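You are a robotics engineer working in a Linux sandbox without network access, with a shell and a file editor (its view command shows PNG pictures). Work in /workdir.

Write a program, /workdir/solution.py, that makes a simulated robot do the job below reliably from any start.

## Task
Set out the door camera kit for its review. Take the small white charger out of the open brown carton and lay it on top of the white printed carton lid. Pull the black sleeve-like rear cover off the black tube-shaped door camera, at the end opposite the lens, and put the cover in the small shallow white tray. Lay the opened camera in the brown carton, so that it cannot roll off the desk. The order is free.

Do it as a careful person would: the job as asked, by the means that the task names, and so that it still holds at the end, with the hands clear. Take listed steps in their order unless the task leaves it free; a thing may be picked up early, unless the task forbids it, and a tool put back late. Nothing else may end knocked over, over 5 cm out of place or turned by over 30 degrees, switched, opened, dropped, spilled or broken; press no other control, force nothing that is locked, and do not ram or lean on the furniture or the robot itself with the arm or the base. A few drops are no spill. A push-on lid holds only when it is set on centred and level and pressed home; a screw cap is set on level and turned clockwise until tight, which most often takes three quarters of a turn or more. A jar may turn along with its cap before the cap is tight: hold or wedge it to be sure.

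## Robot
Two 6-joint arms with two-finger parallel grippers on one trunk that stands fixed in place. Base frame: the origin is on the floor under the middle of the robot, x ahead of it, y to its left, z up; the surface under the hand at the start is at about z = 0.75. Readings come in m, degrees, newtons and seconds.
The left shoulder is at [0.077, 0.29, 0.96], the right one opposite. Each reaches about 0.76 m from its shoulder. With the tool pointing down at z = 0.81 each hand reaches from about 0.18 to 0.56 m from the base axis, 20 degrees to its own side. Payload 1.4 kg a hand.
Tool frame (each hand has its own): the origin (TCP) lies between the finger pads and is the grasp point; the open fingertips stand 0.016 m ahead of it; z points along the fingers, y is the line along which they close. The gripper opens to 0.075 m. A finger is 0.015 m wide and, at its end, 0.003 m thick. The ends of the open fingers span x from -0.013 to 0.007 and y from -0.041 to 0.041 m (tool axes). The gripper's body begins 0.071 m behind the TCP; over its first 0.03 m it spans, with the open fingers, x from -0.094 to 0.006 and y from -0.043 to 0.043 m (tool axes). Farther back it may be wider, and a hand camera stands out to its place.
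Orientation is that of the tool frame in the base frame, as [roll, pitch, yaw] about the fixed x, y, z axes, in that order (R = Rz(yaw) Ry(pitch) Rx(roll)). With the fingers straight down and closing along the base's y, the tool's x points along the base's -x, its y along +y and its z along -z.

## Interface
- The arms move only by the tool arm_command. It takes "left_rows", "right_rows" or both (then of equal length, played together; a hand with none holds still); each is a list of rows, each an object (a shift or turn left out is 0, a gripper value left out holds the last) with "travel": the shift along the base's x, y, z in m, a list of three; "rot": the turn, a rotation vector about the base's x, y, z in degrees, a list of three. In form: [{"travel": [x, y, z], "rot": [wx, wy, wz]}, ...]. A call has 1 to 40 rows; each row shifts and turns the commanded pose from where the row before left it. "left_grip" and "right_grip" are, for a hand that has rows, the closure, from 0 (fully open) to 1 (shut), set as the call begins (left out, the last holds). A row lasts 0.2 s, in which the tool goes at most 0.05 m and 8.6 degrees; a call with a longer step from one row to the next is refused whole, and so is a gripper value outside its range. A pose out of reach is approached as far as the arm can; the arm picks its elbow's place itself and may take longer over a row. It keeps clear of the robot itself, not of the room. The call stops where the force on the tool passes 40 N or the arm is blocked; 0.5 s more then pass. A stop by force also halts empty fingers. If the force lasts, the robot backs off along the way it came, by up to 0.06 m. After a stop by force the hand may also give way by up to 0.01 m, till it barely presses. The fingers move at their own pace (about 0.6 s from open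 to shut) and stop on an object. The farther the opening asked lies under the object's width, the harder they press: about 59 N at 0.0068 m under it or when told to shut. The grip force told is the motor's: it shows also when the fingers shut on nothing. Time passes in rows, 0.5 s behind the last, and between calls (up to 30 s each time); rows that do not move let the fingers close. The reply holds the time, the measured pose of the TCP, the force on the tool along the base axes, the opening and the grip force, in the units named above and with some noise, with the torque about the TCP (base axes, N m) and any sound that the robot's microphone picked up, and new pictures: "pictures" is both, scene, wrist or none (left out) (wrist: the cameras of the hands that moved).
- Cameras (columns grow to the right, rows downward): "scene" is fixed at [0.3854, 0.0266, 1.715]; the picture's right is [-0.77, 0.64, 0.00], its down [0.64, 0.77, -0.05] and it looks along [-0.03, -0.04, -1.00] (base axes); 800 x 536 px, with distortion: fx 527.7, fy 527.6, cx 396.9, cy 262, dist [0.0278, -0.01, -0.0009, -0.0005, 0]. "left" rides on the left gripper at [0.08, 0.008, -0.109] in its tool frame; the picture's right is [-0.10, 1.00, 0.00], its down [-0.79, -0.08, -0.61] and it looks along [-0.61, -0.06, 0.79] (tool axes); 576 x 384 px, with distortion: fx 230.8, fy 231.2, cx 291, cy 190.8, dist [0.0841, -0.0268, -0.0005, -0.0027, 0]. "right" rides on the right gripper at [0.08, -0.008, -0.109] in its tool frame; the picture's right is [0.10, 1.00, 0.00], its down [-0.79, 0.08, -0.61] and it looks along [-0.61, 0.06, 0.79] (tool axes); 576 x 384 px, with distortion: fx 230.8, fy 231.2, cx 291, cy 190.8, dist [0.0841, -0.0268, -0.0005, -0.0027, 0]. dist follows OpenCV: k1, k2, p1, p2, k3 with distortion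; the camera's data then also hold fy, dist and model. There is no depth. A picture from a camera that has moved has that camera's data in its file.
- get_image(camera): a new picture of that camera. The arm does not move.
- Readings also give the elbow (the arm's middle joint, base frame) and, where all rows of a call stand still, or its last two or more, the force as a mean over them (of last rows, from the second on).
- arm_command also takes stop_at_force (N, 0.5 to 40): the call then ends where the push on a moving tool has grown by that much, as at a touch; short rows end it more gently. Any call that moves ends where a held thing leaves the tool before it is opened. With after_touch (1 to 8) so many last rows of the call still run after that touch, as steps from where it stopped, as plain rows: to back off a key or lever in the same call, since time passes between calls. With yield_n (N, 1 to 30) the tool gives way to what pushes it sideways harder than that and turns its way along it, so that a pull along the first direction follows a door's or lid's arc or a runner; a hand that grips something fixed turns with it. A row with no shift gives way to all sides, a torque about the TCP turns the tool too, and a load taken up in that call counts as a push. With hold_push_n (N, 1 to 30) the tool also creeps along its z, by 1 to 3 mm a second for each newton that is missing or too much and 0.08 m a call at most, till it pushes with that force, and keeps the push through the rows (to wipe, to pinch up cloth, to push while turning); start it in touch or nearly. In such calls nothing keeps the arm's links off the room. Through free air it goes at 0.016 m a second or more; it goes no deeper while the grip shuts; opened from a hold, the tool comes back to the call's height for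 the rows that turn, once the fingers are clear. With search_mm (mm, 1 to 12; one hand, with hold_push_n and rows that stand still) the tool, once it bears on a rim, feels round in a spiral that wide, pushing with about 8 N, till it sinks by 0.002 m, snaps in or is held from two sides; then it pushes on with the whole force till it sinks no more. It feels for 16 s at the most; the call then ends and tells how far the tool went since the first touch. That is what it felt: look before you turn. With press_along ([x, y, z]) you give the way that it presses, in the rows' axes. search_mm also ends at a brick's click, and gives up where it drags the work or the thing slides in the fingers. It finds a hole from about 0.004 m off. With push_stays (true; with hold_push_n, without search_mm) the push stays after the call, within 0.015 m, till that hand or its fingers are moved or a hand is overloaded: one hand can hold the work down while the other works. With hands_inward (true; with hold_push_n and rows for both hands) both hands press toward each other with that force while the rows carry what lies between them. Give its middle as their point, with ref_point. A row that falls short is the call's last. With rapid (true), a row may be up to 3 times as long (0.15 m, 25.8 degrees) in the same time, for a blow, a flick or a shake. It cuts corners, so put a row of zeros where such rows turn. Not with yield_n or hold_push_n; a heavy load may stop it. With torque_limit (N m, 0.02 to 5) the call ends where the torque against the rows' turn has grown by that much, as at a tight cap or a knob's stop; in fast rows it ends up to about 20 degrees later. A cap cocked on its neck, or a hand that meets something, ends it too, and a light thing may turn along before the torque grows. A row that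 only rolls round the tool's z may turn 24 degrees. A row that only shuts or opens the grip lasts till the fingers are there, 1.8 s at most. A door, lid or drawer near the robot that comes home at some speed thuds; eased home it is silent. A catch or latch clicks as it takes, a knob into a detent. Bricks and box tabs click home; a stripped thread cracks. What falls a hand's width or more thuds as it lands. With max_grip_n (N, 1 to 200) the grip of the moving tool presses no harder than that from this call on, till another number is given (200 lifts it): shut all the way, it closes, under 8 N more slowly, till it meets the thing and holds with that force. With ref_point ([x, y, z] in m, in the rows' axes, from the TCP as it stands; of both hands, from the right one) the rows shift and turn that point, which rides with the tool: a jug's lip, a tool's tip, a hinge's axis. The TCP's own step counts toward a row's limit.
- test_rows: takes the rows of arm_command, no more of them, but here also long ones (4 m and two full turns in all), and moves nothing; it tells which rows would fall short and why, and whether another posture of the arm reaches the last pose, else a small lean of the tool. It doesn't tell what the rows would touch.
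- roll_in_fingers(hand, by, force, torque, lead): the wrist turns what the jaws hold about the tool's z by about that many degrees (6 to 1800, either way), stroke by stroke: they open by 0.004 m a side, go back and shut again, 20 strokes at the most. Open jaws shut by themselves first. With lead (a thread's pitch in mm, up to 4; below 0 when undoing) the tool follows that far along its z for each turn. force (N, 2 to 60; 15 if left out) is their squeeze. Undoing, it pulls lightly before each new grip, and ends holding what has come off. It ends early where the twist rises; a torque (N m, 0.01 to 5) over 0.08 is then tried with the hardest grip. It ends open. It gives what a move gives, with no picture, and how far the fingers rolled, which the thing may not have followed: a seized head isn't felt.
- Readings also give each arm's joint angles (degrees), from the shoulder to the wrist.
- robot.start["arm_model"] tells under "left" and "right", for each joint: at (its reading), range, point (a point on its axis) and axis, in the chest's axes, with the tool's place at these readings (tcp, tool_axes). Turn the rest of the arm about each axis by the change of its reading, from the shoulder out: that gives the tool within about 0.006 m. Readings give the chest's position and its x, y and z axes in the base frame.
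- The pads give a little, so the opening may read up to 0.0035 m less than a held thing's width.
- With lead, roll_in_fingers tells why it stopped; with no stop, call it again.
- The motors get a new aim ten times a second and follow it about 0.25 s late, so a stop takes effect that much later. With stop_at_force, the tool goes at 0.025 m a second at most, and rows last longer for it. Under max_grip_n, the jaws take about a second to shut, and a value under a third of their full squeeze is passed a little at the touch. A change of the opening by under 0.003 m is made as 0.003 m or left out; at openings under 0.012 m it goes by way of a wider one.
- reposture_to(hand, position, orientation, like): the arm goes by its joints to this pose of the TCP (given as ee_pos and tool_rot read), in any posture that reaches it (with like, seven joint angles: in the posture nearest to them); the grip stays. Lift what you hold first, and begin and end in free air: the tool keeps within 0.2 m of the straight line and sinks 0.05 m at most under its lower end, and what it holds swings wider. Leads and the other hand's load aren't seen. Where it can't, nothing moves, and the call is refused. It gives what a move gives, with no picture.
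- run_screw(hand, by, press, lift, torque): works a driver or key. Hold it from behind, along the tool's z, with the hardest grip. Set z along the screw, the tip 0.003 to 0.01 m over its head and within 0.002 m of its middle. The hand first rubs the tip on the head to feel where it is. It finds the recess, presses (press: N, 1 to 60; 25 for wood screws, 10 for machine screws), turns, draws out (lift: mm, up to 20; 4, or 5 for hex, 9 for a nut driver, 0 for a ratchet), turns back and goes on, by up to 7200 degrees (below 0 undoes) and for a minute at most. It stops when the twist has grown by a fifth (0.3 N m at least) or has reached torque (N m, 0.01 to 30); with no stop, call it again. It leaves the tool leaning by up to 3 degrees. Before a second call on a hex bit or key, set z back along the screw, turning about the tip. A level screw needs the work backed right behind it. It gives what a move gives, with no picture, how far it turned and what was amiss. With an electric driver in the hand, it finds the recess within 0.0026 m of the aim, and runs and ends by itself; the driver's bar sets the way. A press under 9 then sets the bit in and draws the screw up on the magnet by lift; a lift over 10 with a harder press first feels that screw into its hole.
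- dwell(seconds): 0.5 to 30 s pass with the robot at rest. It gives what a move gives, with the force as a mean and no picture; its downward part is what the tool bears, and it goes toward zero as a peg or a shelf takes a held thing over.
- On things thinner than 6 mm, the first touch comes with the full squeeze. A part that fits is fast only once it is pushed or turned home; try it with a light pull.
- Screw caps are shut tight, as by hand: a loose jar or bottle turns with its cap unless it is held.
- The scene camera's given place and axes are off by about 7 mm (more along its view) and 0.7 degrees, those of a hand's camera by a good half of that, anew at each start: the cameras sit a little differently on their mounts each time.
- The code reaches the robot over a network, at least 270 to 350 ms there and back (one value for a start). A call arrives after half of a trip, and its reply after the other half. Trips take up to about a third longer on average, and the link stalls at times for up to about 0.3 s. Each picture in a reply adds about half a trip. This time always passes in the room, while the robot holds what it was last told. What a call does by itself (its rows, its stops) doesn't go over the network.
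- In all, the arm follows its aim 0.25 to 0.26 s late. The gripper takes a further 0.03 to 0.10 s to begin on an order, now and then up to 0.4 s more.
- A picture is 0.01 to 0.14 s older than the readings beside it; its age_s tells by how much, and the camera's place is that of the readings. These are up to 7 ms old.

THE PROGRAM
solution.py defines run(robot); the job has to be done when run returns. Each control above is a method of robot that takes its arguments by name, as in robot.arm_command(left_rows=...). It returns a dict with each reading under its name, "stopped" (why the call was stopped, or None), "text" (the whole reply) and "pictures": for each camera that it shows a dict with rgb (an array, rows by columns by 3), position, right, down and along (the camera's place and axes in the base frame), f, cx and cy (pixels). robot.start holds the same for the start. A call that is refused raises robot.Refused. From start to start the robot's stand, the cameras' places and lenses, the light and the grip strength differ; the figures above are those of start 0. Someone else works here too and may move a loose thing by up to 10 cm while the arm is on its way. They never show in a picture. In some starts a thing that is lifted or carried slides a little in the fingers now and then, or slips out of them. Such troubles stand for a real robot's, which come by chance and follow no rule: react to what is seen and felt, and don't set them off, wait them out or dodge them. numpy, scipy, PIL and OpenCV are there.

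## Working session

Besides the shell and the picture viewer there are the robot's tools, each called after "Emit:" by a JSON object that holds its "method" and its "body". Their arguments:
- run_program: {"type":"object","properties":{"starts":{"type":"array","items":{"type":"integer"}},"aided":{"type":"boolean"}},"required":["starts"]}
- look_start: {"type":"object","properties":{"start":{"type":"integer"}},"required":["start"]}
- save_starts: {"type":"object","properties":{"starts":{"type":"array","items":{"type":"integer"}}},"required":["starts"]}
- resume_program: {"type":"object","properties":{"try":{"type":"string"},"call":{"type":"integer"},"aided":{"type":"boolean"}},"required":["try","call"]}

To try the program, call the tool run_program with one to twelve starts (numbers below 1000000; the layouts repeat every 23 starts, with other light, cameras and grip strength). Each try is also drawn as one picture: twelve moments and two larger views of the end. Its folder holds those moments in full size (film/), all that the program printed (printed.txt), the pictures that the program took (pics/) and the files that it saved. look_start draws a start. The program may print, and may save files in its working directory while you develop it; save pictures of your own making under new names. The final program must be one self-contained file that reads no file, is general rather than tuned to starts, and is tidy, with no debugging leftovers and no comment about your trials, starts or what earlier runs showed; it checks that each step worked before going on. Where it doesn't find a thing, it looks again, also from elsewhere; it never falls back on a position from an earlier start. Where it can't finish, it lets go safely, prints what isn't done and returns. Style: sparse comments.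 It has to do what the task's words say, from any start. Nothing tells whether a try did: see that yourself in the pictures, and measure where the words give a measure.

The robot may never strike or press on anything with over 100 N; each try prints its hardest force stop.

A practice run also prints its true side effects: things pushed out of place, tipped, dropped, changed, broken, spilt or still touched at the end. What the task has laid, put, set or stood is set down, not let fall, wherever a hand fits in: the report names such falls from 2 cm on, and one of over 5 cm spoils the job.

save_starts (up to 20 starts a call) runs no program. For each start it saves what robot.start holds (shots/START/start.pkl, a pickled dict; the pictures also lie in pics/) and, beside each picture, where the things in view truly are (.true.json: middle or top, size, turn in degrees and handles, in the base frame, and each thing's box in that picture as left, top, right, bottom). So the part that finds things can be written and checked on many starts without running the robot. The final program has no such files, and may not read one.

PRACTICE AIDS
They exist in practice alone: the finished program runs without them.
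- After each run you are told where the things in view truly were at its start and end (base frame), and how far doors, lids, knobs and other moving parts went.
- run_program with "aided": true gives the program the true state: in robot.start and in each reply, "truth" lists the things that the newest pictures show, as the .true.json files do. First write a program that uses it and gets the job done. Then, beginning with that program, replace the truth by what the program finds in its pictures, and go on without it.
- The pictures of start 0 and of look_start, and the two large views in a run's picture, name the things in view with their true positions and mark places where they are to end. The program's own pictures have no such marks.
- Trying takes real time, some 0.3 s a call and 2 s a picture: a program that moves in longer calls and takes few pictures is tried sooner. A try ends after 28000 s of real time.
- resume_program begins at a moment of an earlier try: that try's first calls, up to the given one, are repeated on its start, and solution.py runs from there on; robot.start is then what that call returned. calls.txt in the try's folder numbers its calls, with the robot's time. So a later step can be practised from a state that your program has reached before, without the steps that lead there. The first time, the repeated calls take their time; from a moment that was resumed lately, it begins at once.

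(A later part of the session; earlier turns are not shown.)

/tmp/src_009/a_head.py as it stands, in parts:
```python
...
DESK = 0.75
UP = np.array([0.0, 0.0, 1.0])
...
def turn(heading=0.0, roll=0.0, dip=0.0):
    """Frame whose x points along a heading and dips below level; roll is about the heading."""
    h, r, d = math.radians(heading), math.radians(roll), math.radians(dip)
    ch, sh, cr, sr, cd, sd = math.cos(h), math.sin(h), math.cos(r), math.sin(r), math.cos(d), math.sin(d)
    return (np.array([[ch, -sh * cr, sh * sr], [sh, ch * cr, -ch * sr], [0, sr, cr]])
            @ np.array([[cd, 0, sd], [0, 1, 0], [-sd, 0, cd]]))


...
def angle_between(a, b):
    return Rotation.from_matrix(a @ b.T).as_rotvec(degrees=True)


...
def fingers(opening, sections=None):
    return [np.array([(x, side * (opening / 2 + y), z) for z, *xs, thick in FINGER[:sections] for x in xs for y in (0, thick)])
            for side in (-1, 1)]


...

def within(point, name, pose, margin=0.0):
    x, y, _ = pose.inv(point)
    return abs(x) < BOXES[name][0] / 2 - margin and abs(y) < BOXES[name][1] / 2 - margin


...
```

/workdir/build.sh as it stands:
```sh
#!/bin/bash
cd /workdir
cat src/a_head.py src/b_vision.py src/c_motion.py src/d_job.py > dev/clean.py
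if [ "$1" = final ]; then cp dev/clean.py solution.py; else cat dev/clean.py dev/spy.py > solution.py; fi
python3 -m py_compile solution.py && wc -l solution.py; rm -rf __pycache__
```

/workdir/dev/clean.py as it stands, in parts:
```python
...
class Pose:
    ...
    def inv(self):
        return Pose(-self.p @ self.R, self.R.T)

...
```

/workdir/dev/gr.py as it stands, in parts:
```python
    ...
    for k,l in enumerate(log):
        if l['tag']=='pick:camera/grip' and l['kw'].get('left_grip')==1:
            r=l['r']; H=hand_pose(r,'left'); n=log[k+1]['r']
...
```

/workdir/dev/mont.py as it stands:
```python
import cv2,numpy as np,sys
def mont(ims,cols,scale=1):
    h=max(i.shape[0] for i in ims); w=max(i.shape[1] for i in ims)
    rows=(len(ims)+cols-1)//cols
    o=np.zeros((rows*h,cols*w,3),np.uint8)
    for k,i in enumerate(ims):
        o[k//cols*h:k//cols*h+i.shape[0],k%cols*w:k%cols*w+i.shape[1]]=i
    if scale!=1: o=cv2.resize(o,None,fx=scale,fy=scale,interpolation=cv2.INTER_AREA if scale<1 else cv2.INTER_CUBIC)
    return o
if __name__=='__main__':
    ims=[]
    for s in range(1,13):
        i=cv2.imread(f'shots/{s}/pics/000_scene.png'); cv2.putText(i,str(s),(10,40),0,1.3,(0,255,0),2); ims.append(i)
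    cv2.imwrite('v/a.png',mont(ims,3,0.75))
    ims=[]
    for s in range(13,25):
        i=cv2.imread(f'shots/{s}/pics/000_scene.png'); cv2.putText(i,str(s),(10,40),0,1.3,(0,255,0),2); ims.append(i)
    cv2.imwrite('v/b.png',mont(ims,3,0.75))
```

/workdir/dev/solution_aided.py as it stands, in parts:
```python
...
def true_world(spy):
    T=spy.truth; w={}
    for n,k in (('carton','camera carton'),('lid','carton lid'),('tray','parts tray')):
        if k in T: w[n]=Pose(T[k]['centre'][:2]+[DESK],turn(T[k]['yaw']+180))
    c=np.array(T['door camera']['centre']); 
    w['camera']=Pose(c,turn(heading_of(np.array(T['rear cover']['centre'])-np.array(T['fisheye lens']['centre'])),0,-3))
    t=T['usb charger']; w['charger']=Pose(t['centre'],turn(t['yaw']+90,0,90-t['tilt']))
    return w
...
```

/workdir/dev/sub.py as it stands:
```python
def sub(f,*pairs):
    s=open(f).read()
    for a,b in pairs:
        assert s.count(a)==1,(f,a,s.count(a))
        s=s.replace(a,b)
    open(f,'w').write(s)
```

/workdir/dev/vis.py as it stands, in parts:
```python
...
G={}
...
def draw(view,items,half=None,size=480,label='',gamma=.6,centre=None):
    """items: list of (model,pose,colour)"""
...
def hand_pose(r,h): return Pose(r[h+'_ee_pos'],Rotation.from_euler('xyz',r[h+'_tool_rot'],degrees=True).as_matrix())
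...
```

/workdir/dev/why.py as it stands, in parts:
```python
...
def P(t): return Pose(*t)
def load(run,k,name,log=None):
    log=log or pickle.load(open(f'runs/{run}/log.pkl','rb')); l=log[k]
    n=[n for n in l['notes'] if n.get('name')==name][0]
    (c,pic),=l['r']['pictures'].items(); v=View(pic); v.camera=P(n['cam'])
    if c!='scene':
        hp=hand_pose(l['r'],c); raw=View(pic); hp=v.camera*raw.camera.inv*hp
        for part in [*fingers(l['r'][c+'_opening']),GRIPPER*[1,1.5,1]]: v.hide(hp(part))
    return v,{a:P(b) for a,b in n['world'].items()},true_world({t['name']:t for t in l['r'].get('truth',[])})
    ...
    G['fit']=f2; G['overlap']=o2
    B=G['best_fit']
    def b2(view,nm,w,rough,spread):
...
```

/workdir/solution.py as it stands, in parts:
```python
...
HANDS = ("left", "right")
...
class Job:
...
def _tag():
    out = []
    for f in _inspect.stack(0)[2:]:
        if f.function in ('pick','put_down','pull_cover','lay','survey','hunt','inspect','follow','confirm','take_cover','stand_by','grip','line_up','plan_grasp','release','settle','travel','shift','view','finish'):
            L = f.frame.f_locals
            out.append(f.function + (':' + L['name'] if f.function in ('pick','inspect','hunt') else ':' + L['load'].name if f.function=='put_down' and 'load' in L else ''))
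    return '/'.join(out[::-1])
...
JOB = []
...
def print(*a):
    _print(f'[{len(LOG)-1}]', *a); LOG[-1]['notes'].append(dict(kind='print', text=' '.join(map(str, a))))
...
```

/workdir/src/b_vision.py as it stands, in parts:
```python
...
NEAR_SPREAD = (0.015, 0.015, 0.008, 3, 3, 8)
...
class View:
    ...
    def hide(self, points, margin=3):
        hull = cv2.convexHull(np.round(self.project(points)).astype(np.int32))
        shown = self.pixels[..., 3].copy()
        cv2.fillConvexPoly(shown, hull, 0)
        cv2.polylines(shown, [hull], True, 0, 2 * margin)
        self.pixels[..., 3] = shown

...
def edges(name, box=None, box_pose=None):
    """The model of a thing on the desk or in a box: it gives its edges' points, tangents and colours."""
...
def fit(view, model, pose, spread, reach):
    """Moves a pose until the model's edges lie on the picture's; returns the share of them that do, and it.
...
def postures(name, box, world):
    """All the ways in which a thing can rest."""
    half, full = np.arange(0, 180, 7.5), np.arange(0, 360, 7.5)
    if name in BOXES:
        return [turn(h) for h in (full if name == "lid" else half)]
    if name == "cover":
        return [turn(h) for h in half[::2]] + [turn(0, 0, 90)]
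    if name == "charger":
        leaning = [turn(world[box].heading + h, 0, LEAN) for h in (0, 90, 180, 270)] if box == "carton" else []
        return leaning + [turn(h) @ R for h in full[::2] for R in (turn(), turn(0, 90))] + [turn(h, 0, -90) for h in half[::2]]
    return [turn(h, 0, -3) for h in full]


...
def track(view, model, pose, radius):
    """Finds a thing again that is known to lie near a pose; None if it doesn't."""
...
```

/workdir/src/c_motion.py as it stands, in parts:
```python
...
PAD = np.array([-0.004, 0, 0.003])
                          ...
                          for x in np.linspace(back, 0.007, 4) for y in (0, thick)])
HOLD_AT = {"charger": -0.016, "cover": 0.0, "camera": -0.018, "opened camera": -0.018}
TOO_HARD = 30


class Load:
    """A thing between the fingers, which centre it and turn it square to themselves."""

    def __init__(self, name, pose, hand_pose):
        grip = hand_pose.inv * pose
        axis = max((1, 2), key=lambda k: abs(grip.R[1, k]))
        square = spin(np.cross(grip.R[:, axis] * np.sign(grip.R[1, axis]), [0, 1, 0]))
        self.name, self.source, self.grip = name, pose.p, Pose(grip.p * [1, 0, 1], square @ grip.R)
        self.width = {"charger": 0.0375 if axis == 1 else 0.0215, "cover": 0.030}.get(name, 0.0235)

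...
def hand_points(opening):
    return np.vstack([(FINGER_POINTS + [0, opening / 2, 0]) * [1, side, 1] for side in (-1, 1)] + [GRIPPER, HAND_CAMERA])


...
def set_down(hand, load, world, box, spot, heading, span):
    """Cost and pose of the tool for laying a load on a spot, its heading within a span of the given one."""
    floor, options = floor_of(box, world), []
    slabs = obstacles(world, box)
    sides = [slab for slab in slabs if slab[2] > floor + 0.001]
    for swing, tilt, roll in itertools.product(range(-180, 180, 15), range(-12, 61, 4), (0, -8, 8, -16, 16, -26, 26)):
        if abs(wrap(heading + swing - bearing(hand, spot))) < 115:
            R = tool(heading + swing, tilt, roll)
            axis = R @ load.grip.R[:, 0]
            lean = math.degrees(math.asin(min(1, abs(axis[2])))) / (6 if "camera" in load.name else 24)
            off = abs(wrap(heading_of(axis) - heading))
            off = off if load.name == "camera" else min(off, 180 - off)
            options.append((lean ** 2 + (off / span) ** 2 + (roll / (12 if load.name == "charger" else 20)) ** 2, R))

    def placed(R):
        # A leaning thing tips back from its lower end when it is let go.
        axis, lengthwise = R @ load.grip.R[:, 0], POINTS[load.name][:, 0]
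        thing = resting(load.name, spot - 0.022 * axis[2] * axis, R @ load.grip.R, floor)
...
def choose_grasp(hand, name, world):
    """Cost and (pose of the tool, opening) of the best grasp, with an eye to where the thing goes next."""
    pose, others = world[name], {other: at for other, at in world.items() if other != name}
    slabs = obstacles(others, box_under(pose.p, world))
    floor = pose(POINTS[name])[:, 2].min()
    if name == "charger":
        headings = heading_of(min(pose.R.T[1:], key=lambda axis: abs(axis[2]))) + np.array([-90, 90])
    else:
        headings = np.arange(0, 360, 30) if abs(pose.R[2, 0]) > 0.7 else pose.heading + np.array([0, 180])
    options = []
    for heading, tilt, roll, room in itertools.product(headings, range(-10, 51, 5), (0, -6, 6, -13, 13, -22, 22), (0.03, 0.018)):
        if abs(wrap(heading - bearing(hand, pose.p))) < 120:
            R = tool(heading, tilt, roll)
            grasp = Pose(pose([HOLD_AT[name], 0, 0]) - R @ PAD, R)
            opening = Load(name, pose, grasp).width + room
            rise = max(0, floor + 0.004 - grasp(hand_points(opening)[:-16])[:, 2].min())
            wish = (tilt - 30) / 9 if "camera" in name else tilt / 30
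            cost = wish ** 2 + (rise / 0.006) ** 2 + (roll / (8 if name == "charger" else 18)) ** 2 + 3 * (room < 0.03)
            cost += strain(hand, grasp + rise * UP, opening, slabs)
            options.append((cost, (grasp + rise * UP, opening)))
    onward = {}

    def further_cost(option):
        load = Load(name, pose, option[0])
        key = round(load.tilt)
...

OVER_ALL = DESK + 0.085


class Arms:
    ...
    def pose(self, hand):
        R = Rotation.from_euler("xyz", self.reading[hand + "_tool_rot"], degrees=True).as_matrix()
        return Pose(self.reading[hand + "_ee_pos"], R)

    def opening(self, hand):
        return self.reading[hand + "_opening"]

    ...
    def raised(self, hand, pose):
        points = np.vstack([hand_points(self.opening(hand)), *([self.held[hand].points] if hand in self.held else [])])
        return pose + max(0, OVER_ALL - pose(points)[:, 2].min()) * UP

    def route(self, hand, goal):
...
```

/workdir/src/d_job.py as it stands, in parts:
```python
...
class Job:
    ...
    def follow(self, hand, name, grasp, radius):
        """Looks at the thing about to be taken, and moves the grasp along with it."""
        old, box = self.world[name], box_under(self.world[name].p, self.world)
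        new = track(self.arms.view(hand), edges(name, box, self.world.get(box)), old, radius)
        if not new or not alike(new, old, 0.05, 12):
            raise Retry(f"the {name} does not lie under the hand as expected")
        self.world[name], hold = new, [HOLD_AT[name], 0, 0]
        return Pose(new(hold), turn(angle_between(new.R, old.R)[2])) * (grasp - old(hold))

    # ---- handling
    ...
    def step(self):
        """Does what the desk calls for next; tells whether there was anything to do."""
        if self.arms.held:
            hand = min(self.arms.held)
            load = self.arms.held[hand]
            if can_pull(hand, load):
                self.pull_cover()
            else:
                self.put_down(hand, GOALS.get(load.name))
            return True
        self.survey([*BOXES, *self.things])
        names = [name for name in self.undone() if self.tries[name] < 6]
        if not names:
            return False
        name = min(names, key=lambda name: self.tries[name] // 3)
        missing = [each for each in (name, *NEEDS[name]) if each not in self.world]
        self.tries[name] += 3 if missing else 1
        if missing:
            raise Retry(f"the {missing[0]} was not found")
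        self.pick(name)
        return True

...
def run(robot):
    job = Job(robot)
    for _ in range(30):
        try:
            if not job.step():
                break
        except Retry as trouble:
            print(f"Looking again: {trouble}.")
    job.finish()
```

```bash
cd /workdir; cat dev/clean.py > solution.py; cat >> solution.py <<'E'

def run(robot):
    def rep(s, r):
        H = Pose(r['left_ee_pos'], Rotation.from_euler('xyz', r['left_tool_rot'], degrees=True).as_matrix())
        T = {t['name']: t for t in r.get('truth', [])}
        c, l = (H.inv(T[n]['centre']) * 1000 if n in T else np.zeros(3) for n in ('door camera', 'fisheye lens'))
        print(s, f"t{r['clock']:.1f} z{H.p[2]:.3f} o{r['left_opening']*1000:.1f} F{r['left_gripper_force']:.0f}", np.round(c), np.round(l), r['stopped'] or '')
    for k in range(10):
        rows = [{"travel": [0, 0, 0.015 if 1 < k < 8 else 0]}]
        r = robot.arm_command(left_rows=rows, pictures='wrist'); rep(k, r)
        if r['stopped']: break
E
```

```text
(no output)
```

Emit:
{"method": "resume_program", "body": {"try": "013_start15", "call": 52, "aided": true}}

```text
start 15: the program ran to its end; ended at 156 s after 6 calls; force stops 0; side effects: none; picture: runs/014_start15/film.png
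truly, at the start (base frame, m): usb charger middle [0.575, 0.217, 0.779], turned -135.0 degrees; carton lid middle [0.325, 0.0, 0.761], turned -135.0 degrees; door camera middle [0.503, 0.088, 0.767], turned 131.0 degrees; camera carton middle [0.586, 0.206, 0.775], turned -135.0 degrees; fisheye lens middle [0.472, 0.059, 0.765], turned -19.0 degrees; focus ring middle [0.48, 0.066, 0.765], turned to 60.0 degrees (shut 0.0, open 120.0); camera antenna middle [0.477, 0.08, 0.757], turned to 0.9 degrees (shut 0.0, open 90.0); rear cover middle [0.521, 0.105, 0.769], turned 131.0 degrees; power bank middle [0.329, -0.408, 0.761], turned -65.0 degrees; power bank button middle [0.312, -0.431, 0.773], slid to -0.0 (shut 0.0, open 0.002)
truly, at the end (base frame, m): usb charger middle [0.319, -0.008, 0.783], turned 150.0 degrees; carton lid middle [0.325, 0.0, 0.761], turned -135.0 degrees; door camera middle [0.483, 0.084, 0.767], turned 139.0 degrees; camera carton middle [0.586, 0.206, 0.775], turned -135.0 degrees; focus ring middle [0.462, 0.06, 0.767], turned to 60.0 degrees (shut 0.0, open 120.0); fisheye lens middle [0.455, 0.052, 0.767], turned -39.0 degrees; camera antenna middle [0.459, 0.073, 0.756], turned to 0.9 degrees (shut 0.0, open 90.0); rear cover middle [0.499, 0.103, 0.767], turned 139.0 degrees; parts tray middle [0.622, -0.028, 0.755], turned -135.0 degrees; power bank button middle [0.312, -0.431, 0.773], slid to -0.0 (shut 0.0, open 0.002); mains switch middle [0.336, -0.625, 0.795], turned to -11.0 degrees (shut -11.0, open 11.0); power bank middle [0.329, -0.408, 0.761], turned -65.0 degrees; pen middle [0.177, -0.658, 0.755], turned -115.0 degrees; usb cable middle [0.686, -0.145, 0.755]; twist tie middle [0.694, -0.146, 0.756]; big usb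 plug middle [0.721, -0.132, 0.754], turned -64.0 degrees
truly, parts that move: focus ring turns from 0 (shut) to 120 (open) degrees: 60 at the start, 59.9 to 60 on the way, 60 at the end; camera antenna turns from 0 (shut) to 90 (open) degrees: 0.9 at the start, 0.3 to 0.9 on the way, 0.9 at the end; power bank button slides from 0 (shut) to 2 (open) mm: -0 at the start, -0 to -0 on the way, -0 at the end; back leaf turns from 0 (shut) to 28 (open) degrees: 28 at the start, 28 to 28 on the way, 28 at the end; left mouse button turns from 0 (shut) to 2 (open) degrees: -0 at the start, -0 to -0 on the way, -0 at the end; scroll wheel turns from 0 (shut) to 360 (open) degrees: -0 at the start, -0 to -0 on the way, -0 at the end; right mouse button turns from 0 (shut) to 2 (open) degrees: -0 at the start, -0 to -0 on the way, -0 at the end; mains switch turns from -11 (shut) to 11 (open) degrees: -11 at the start, -11 to -11 on the way, -11 at the end
0 t149.1 z0.767 o22.0 F57 [-18.  -1.  10.] [ 18.   2. -12.] 
1 t150.3 z0.767 o22.0 F57 [-18.  -1.  10.] [ 18.   2. -12.] 
2 t151.4 z0.768 o22.0 F57 [-17.  -1.  10.] [ 19.   2. -12.] 
3 t152.6 z0.779 o22.0 F57 [-17.  -0.  11.] [ 19.   1. -11.] 
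4 t153.7 z0.796 o22.7 F1 [-16.   0.  13.] [ 17.   1. -13.] 
5 t155.2 z0.800 o0.0 F41 [ 6.  0. 34.] [43.  3. 13.] stopped in row 1 (left hand): the held thing left the tool; the commanded pose is now the measured one
```

```bash
cd /workdir; python3 - <<'E'
import sys; sys.path.insert(0,'dev')
from sub import sub
sub('src/a_head.py',
('''def within(point''','''def standing(pose):
    return abs(pose.R[2, 0]) > 0.7


def within(point'''))
sub('src/b_vision.py',
('    return [turn(h, 0, -3) for h in full]\n','    return [turn(h, 0, -3) for h in full] + [turn(0, 0, 90)]\n'))
sub('src/c_motion.py',
('''HOLD_AT = {"charger": -0.016, "cover": 0.0, "camera": -0.018, "opened camera": -0.018}
TOO_HARD = 30

''','''TOO_HARD = 30


def hold(name, pose):
    """The place by which a thing is taken: the camera by its waist or, if it stands, by the lens ring."""
    return pose([{"charger": -0.016, "cover": 0}.get(name, -0.036 if standing(pose) else -0.018), 0, 0])

'''),
('"cover": 0.030}.get(name, 0.0235)','"cover": 0.030}.get(name, 0.030 if standing(pose) else 0.0235)'),
('(6 if "camera" in load.name else 24)','(6 if box == "carton" else 24)'),
('if abs(pose.R[2, 0]) > 0.7 else','if standing(pose) else'),
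('Pose(pose([HOLD_AT[name], 0, 0]) - R @ PAD, R)','Pose(hold(name, pose) - R @ PAD, R)'),
('wish = (tilt - 30) / 9 if "camera" in name else tilt / 30','wish = (tilt - (-5 if standing(pose) else 30)) / 9 if "camera" in name else tilt / 30'),
('''OVER_ALL = DESK + 0.085

''','''CARRYING_HEIGHT = DESK + 0.085
PASSING_HEIGHT = DESK + 0.12

'''),
('''        points = np.vstack([hand_points(self.opening(hand)), *([self.held[hand].points] if hand in self.held else [])])
        return pose + max(0, OVER_ALL - pose(points)[:, 2].min()) * UP
''','''        points, height = hand_points(self.opening(hand)), PASSING_HEIGHT
        if hand in self.held:
            points, height = np.vstack([points, self.held[hand].points]), CARRYING_HEIGHT
        return pose + max(0, height - pose(points)[:, 2].min()) * UP
'''))
sub('src/d_job.py',
('''        self.world[name], hold = new, [HOLD_AT[name], 0, 0]
        return Pose(new(hold), turn(angle_between(new.R, old.R)[2])) * (grasp - old(hold))
''','''        self.world[name] = new
        return Pose(hold(name, new), turn(angle_between(new.R, old.R)[2])) * (grasp - hold(name, old))
'''),
('self.tries[name] < 6','self.tries[name] < 12'),
('for _ in range(30):','for _ in range(60):'))
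E
cat > /tmp/d.py <<'E'
import sys; sys.path.insert(0,'dev')
from why import *
log=pickle.load(open('runs/013_start15/log.pkl','rb')); ims=[]
B=G['best_fit']; rec=[]
def b2(*a): r=B(*a); rec.append(r); return r
G['best_fit']=b2
for k in (68,72,74,76,78,80,82):
    v,world,W=load('',k,'camera',log); world.pop('camera',None); far=k<74
    if 'camera' in W: T=W['camera']
    else: T=true_world({t['name']:t for t in log[76]['r']['truth']})['camera']
    for prior in ((None,) if far else (None,T)):
        if prior: world['camera']=Pose(T.p+[0.008,-0.008,0],turn(0,0,90))
        p=G['search'](v,'camera',world,world['camera'].p if prior else np.array([.5,0,.75]) if far else T.p+[.02,0,0],0.45 if far else 0.04 if prior else 0.15)
        s,p=rec[-1]; print(k,bool(prior),'%.2f'%s,(p.p-T.p)*1000//1,np.round(p.R[2,0],2))
    ims.append(draw(v,[(edges('camera'),p,(0,255,0))],size=300,label='%d %.2f'%(k,s)))
for k in (85,87):
    l=log[k]; n=l['notes'][0]; v=View(l['r']['pictures']['left']); v.camera=P(n['cam']); hp=hand_pose(l['r'],'left')
    for part in fingers(l['r']['left_opening']): v.hide(hp(part))
    pr=Pose(T.p+[0.003,-0.008,0],turn(0,0,90)); p=track(v,edges('camera'),pr,0.035); s=p and fit(v,edges('camera'),p,NEAR_SPREAD,0.003)[0]; print(k,s,p and (p.p-T.p)*1000//1)
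    ims.append(draw(v,[(edges('camera'),p or pr,(0,255,0))],size=300,label='%d %s'%(k,s)))
cv2.imwrite('v/a.png',mont(ims,5))
E
python3 /tmp/d.py
```

```text
68 False 0.84 [  7. -12.  -2.] -1.0
72 False 0.84 [  9. -14. -13.] -1.0
74 False 0.62 [-10.  -4.  -9.] -1.0
74 True 0.89 [-3. -8. -8.] -1.0
76 False 0.82 [-2. -2. -7.] -1.0
76 True 0.88 [-3. -1. -5.] -1.0
78 False 0.80 [-1. -6. -8.] -1.0
78 True 0.88 [-1. -6. -8.] -1.0
80 False 0.71 [ 27.  -3. -41.] 0.07
80 True 0.90 [-2. -2. -8.] -1.0
82 False 0.79 [-2. -9. -7.] -1.0
82 True 0.88 [ -2. -11.  -9.] -1.0
85 0.7637916745311848 [-3. -5. -2.]
87 0.8071367652690199 [-5. -6. -1.]
```

View /workdir/v/a.png

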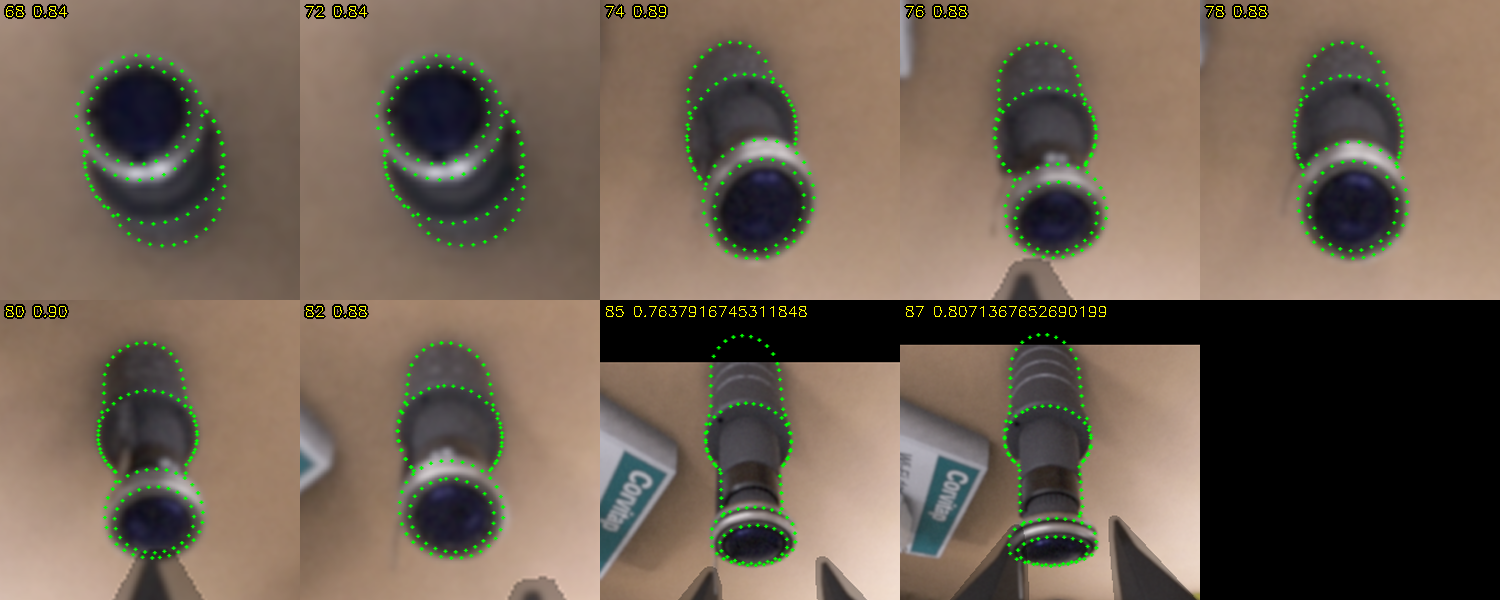

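```bash
cd /workdir; python3 - <<'E'
import sys; sys.path.insert(0,'dev')
from sub import sub
sub('src/c_motion.py',
('''    sides = [slab for slab in slabs if slab[2] > floor + 0.001]
''','''    sides = [slab for slab in slabs if slab[2] > floor + 0.001]
    fair_lean = 6 if box == "carton" else 12 if "camera" in load.name else 24
'''),
('(6 if box == "carton" else 24)','fair_lean'))
E
cat > dev/inject.py <<'E'


# ======== dev fault injection
class Faulty:
    def __init__(s, robot):
        s.r = robot; s.start = robot.start; s.Refused = robot.Refused
        s.rng = np.random.default_rng(int(abs(robot.start['left_ee_pos'][0]) * 1e4 + abs(robot.start['right_ee_pos'][2]) * 1e7) + SEED)
        s.left = dict(DROPS)
    def __getattr__(s, k): return getattr(s.r, k)
    def arm_command(s, **kw):
        held = JOB[0].arms.held
        for h in HANDS:
            rows = kw.get(h + '_rows', [])
            if h in held and len(rows) >= 6 and s.left.get(held[h].name, 0) and len(kw) == 1 and 'shift' not in _tag() and s.rng.random() < CHANCE:
                s.left[held[h].name] -= 1
                k = int(s.rng.integers(3, len(rows) - 1))
                r = s.r.arm_command(**{h + '_rows': rows[:k]})
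                if r['stopped']: return r
                s.r.arm_command(**{h + '_rows': rows[k:k + 3], h + '_grip': 1 - (r[h + '_opening'] + 0.0035) / 0.075})
                r = s.r.arm_command(**{h + '_rows': [{}] * 3, h + '_grip': 1})
                return {**r, 'stopped': f'injected at row {k}'}
        return s.r.arm_command(**kw)
_run2 = run
def run(robot): _run2(Faulty(robot))
E
cat > dev/resume.py <<'E'


# ======== dev resume
_run3 = run
def run(robot):
    class R:
        Refused = robot.Refused
        def __getattr__(s, k): return getattr(robot, k)
    r = R(); r.start = robot.arm_command(left_rows=[{}], right_rows=[{}], pictures='both')
    init = Job.__init__
    def i2(self, rb): init(self, rb); self.things = list(THINGS)
    Job.__init__ = i2
    _run3(r)
E
./build.sh; (echo 'THINGS=["camera"]'; cat dev/resume.py) >> solution.py
```

```text
1235 solution.py
```

Emit:
{"method": "resume_program", "body": {"try": "013_start15", "call": 66, "aided": true}}

```text
start 15: the program ran to its end; ended at 1210 s after 279 calls; force stops 0; side effects: none; picture: runs/015_start15/film.png
truly, at the start (base frame, m): usb charger middle [0.575, 0.217, 0.779], turned -135.0 degrees; carton lid middle [0.325, 0.0, 0.761], turned -135.0 degrees; door camera middle [0.503, 0.088, 0.767], turned 131.0 degrees; camera carton middle [0.586, 0.206, 0.775], turned -135.0 degrees; fisheye lens middle [0.472, 0.059, 0.765], turned -19.0 degrees; focus ring middle [0.48, 0.066, 0.765], turned to 60.0 degrees (shut 0.0, open 120.0); camera antenna middle [0.477, 0.08, 0.757], turned to 0.9 degrees (shut 0.0, open 90.0); rear cover middle [0.521, 0.105, 0.769], turned 131.0 degrees; power bank middle [0.329, -0.408, 0.761], turned -65.0 degrees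; power bank button middle [0.312, -0.431, 0.773], slid to -0.0 (shut 0.0, open 0.002)
truly, at the end (base frame, m): usb charger middle [0.322, -0.014, 0.783], turned 147.0 degrees; carton lid middle [0.33, -0.007, 0.761], turned -138.0 degrees; door camera middle [0.597, 0.209, 0.769], turned 126.0 degrees; camera carton middle [0.586, 0.206, 0.775], turned -135.0 degrees; power bank button middle [0.312, -0.431, 0.773], slid to -0.0 (shut 0.0, open 0.002); mains switch middle [0.336, -0.625, 0.795], turned to -11.0 degrees (shut -11.0, open 11.0); power bank middle [0.329, -0.408, 0.761], turned -65.0 degrees; pen middle [0.177, -0.658, 0.755], turned -115.0 degrees; stubby screwdriver middle [0.226, -0.75, 0.766], turned -25.0 degrees; usb stick middle [0.318, -0.813, 0.754], turned -105.0 degrees; back leaf middle [0.604, -0.484, 0.81], turned to 28.0 degrees (shut 0.0, open 28.0); caution sign middle [0.604, -0.454, 0.81], turned 179.0 degrees
truly, parts that move: focus ring turns from 0 (shut) to 120 (open) degrees: 60 at the start, 60 to 63.4 on the way, 63.4 at the end; camera antenna turns from 0 (shut) to 90 (open) degrees: 0.9 at the start, 0.6 to 1.8 on the way, 1.1 at the end; power bank button slides from 0 (shut) to 2 (open) mm: -0 at the start, -0 to -0 on the way, -0 at the end; mains switch turns from -11 (shut) to 11 (open) degrees: -11 at the start, -11 to -11 on the way, -11 at the end; back leaf turns from 0 (shut) to 28 (open) degrees: 28 at the start, 28 to 28 on the way, 28 at the end; left mouse button turns from 0 (shut) to 2 (open) degrees: -0 at the start, -0 to -0 on the way, -0 at the end; scroll wheel turns from 0 (shut) to 360 (open) degrees: -0 at the start, -0 to -0 on the way, -0 at the end; right mouse button turns from 0 (shut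) to 2 (open) degrees: -0 at the start, -0 to -0 on the way, -0 at the end
[12] Looking again: the camera slipped out.
[25] Looking again: the camera slipped out.
[38] Looking again: the camera slipped out.
[50] Looking again: the fingers did not get round the camera.
[62] Looking again: the fingers did not get round the camera.
[74] Looking again: the fingers did not get round the camera.
[87] Looking again: the camera slipped out.
[156] The charger is nowhere to be seen.
[156] Looking again: the charger was not found.
[169] Looking again: the fingers shut to 0 mm, which is not the charger.
[173] Looking again: the opened camera is not where it was thought to be.
[182] Looking again: the hands cannot get at the opened camera.
[189] Looking again: the opened camera does not lie under the hand as expected.
[197] Looking again: the charger is not where it was thought to be.
[201] Looking again: the charger is not where it was thought to be.
[220] The charger is nowhere to be seen.
[227] Looking again: the opened camera is not where it was thought to be.
[231] Looking again: the charger is not where it was thought to be.
[250] The charger is nowhere to be seen.
[250] Looking again: the charger was not found.
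[254] Looking again: the charger is not where it was thought to be.
[273] The charger is nowhere to be seen.
[273] Looking again: the charger was not found.
[278] Not done: the charger is not in or on the lid.
calls 279 cpu 335
```

```bash
cd /workdir; python3 dev/lv.py 015_start15 1 106 -v | grep -v "stand_by\|inspect:camera/travel" | sed 's/pick:camera/pc/; s/plan_grasp.confirm.inspect:camera/insp/; s/the commanded.*//; s/|carton.*|camera/|camera/' | cut -c1-170
```

```text
2 survey/view  |camera 0.78 [0.407 0.121 0.756]  
4 pc/insp/view  |camera 0.81 d[ 1 -3 -6] h-1  
5 pc/travel  l[0.381 0.116 0.818] lag[ 0  0 -2] o52.8 F[-1  1  2]  
6 pc/follow/view  |track 0.73 d[ 1 -2 -3] h1  
7 pc/settle  l[0.379 0.119 0.788] lag[-2  2 -4] o52.8 F[1 0 2]  
8 pc/follow/view  |track 0.76 d[ 1 -2 -3] h1  
9 pc/settle  l[0.382 0.117 0.778] lag[-2  2 -4] o52.8 F[0 1 2]  
10 pc/settle  l[0.382 0.117 0.769] lag[-2  2 -4] o52.8 F[-1  1  1]  
11 pc/grip  l[0.383 0.117 0.768] lag[-1  2 -4] o22.0 F[0 2 2]  
12 pull_cover/take_cover/travel  l[0.381 0.118 0.832] lag[-83 156 -18] o0.0 F[ 0  1 -4] !!Looking again: the camera slipped out. stopped in row 6 (left hand): the held th
14 survey/view  |camera 0.76 [0.395 0.116 0.756]  
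16 pc/insp/view  |camera 0.80 d[ 1 -3 -6] h-0  
17 pc/travel  l[0.37  0.108 0.823] lag[ 1 -2  3] o53.6 F[0 1 2]  
18 pc/settle  l[0.369 0.11  0.819] lag[ 1 -2  3] o53.6 F[ 0 -1  1]  
19 pc/follow/view  |track 0.71 d[ 1 -2 -3] h1  
20 pc/settle  l[0.369 0.112 0.79 ] lag[ 0 -2  3] o53.6 F[0 1 2]  
21 pc/follow/view  |track 0.76 d[ 1 -1 -3] h1  
22 pc/settle  l[0.369 0.112 0.778] lag[ 0 -2  2] o53.6 F[0 0 1]  
23 pc/settle  l[0.37  0.112 0.768] lag[ 1 -1  2] o53.6 F[ 1 -1  2]  
24 pc/grip  l[0.37  0.113 0.768] lag[ 0 -1  2] o21.7 F[1 0 3]  
25 pull_cover/take_cover/travel  l[0.366 0.116 0.825] lag[-98 153 -25] o0.0 F[0 0 0] !!Looking again: the camera slipped out. stopped in row 6 (left hand): the held thing
27 survey/view  |camera 0.71 [0.384 0.108 0.757]  
29 pc/insp/view  |lid 0.71 d[ 1 -7 4] h1 |lid 0.71 d[ 2 -7 2] h1 |camera 0.76 d[-2 1 -7] h0  
30 pc/travel  l[0.357 0.105 0.824] lag[ 1 -1  4] o53.9 F[ 1 -1  2]  
31 pc/settle  l[0.356 0.106 0.818] lag[ 1 -1  3] o53.9 F[0 0 2]  
32 pc/follow/view  |track 0.71 d[-1 -2 -3] h1  
33 pc/settle  l[0.358 0.103 0.791] lag[ 1 -1  4] o53.9 F[0 1 1]  
34 pc/follow/view  |track 0.75 d[-1 -1 -3] h2  
35 pc/settle  l[0.358 0.103 0.778] lag[ 1 -1  3] o53.9 F[-3  4  2]  
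36 pc/settle  l[0.358 0.103 0.769] lag[ 1 -2  4] o53.9 F[-2  2  3]  
37 pc/grip  l[0.358 0.103 0.767] lag[ 0 -2  2] o22.0 F[-1  0  1]  
38 pull_cover/take_cover/travel  l[0.355 0.106 0.853] lag[-110  142    3] o0.0 F[ 1  0 -2] !!Looking again: the camera slipped out. stopped in row 8 (left hand): the held
40 survey/view  |camera 0.69 [0.35  0.093 0.756]  
42 pc/insp/view  |lid 0.90 d[ 6 -8 -5] h1 |camera 0.71 d[ 1 1 -5] h-1  
43 pc/travel  l[0.325 0.092 0.824] lag[ 1 -1  3] o53.2 F[0 2 2]  
44 pc/settle  l[0.325 0.093 0.82 ] lag[0 0 2] o53.2 F[0 0 0]  
45 pc/follow/view  |track 0.74 d[ 0 -3 -3] h0  
46 pc/settle  l[0.325 0.09  0.79 ] lag[1 1 2] o53.2 F[0 2 1]  
47 pc/follow/view  |track 0.77 d[-1 -3 -2] h1  
48 pc/settle  l[0.324 0.09  0.788] lag[ 2  2 11] o53.2 F[0 1 8]  
49 pc/settle  l[0.326 0.091 0.786] lag[ 4  4 28] o52.8 F[-7  4 20]  
50 pc/settle  l[0.325 0.091 0.781] lag[ 6  6 41] o52.5 F[-10   6  29] !!Looking again: the fingers did not get round the camera.  
52 survey/view  |camera 0.75 [0.349 0.094 0.766]  
54 pc/insp/view  |lid 0.89 d[ 6 -9 -5] h2 |camera 0.72 d[-3 -1 0] h-2  
55 pc/travel  l[0.322 0.092 0.829] lag[1 0 4] o53.2 F[0 0 1]  
56 pc/settle  l[0.32  0.094 0.823] lag[0 2 1] o53.2 F[1 0 1]  
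57 pc/follow/view  |track 0.72 d[ 1 -3 -4] h0  
58 pc/settle  l[0.327 0.088 0.792] lag[2 0 4] o53.2 F[-2  2  1]  
59 pc/follow/view  |track 0.76 d[ 0 -2 -3] h1  
60 pc/settle  l[0.328 0.087 0.787] lag[ 5 -2 13] o53.2 F[-1 -2 10]  
61 pc/settle  l[0.328 0.088 0.785] lag[ 9 -5 30] o52.8 F[-6  2 20]  
62 pc/settle  l[0.327 0.088 0.781] lag[12 -6 43] o52.5 F[-10   3  31] !!Looking again: the fingers did not get round the camera.  
64 survey/view  |camera 0.74 [0.35  0.094 0.757]  
66 pc/insp/view  |lid 0.90 d[ 0 -6 4] h1 |camera 0.71 d[ 0 2 -5] h-1  
67 pc/travel  l[0.327 0.094 0.823] lag[ 2 -1  2] o41.3 F[0 1 1]  
68 pc/settle  l[0.325 0.095 0.82 ] lag[3 0 1] o41.3 F[-1  1  0]  
69 pc/follow/view  |track 0.75 d[ 2 -2 -4] h0  
70 pc/settle  l[0.325 0.091 0.789] lag[2 1 2] o41.3 F[-1  3  1]  
71 pc/follow/view  |track 0.76 d[-2 -3 -2] h1  
72 pc/settle  l[0.324 0.09  0.788] lag[ 3  3 10] o40.9 F[-3  5  8]  
73 pc/settle  l[0.325 0.09  0.786] lag[ 6  6 27] o40.9 F[-7  4 19]  
74 pc/settle  l[0.325 0.091 0.782] lag[ 8  8 40] o40.6 F[-10   4  29] !!Looking again: the fingers did not get round the camera.  
76 survey/view  |camera 0.77 [0.35  0.094 0.757]  
78 pc/insp/view  |lid 0.90 d[ 0 -7 4] h1 |camera 0.74 d[ 0 1 -5] h-1  
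79 pc/travel  l[0.329 0.094 0.822] lag[5 0 2] o41.3 F[ 0 -1  2]  
80 pc/settle  l[0.325 0.095 0.82 ] lag[5 0 1] o41.3 F[1 1 1]  
81 pc/follow/view  |track 0.74 d[ 0 -3 -3] h1  
82 pc/settle  l[0.322 0.09  0.789] lag[3 2 0] o41.3 F[-2  3  2]  
83 pc/follow/view  |track 0.76 d[ 0 -2 -3] h1  
84 pc/settle  l[0.325 0.089 0.779] lag[4 1 2] o41.3 F[0 2 2]  
85 pc/settle  l[0.325 0.089 0.768] lag[4 0 2] o41.3 F[ 0 -1  2]  
86 pc/grip  l[0.324 0.09  0.767] lag[3 1 2] o22.0 F[-1  1  1]  
87 pull_cover/take_cover/travel  l[0.322 0.092 0.815] lag[-142  129  -34] o0.0 F[-1  0 -1] !!Looking again: the camera slipped out. stopped in row 5 (left hand): the held
89 survey/view  |camera 0.74 [0.346 0.094 0.756]  
91 pc/insp/view  |lid 0.89 d[ 0 -7 4] h1 |camera 0.76 d[ 1 3 -7] h-1  
92 pc/travel  l[0.321 0.094 0.823] lag[ 1 -1  3] o53.6 F[ 0 -1  2]  
93 pc/settle  l[0.32  0.095 0.818] lag[ 1 -1  2] o53.6 F[0 0 1]  
94 pc/follow/view  |track 0.74 d[ 2 -1 -4] h1  
95 pc/settle  l[0.32  0.093 0.788] lag[-1  1  2] o53.6 F[-2  3  2]  
96 pc/follow/view  |track 0.77 d[-1 -2 -2] h1  
97 pc/settle  l[0.321 0.088 0.78 ] lag[ 1 -1  3] o53.6 F[0 2 2]  
98 pc/settle  l[0.321 0.088 0.769] lag[ 2 -2  4] o53.6 F[0 1 3]  
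99 pc/settle  l[0.319 0.09  0.768] lag[ 1 -2  3] o53.6 F[-1  3  2]  
100 pc/grip  l[0.318 0.091 0.767] lag[ 1 -1  2] o22.0 F[-1  2  1]  
101 pull_cover/take_cover/travel  l[ 0.464 -0.035  0.85 ] lag[-1  2  2] o21.7 F[0 0 1]  
102 pull_cover/take_cover/settle  l[ 0.464 -0.036  0.849] lag[-1  2  2] o21.7 F[ 0 -2  0]  
103 pull_cover/take_cover/travel  r[ 0.44  -0.145  0.873] lag[ 1 -2  4] o64.0 F[ 0 -1  2]  
104 pull_cover/take_cover/settle  r[ 0.439 -0.143  0.868] lag[ 1 -2  4] o64.0 F[0 0 2]  
105 pull_cover/take_cover/view  |track 0.86 d[-1 7 -3] h-168  
```

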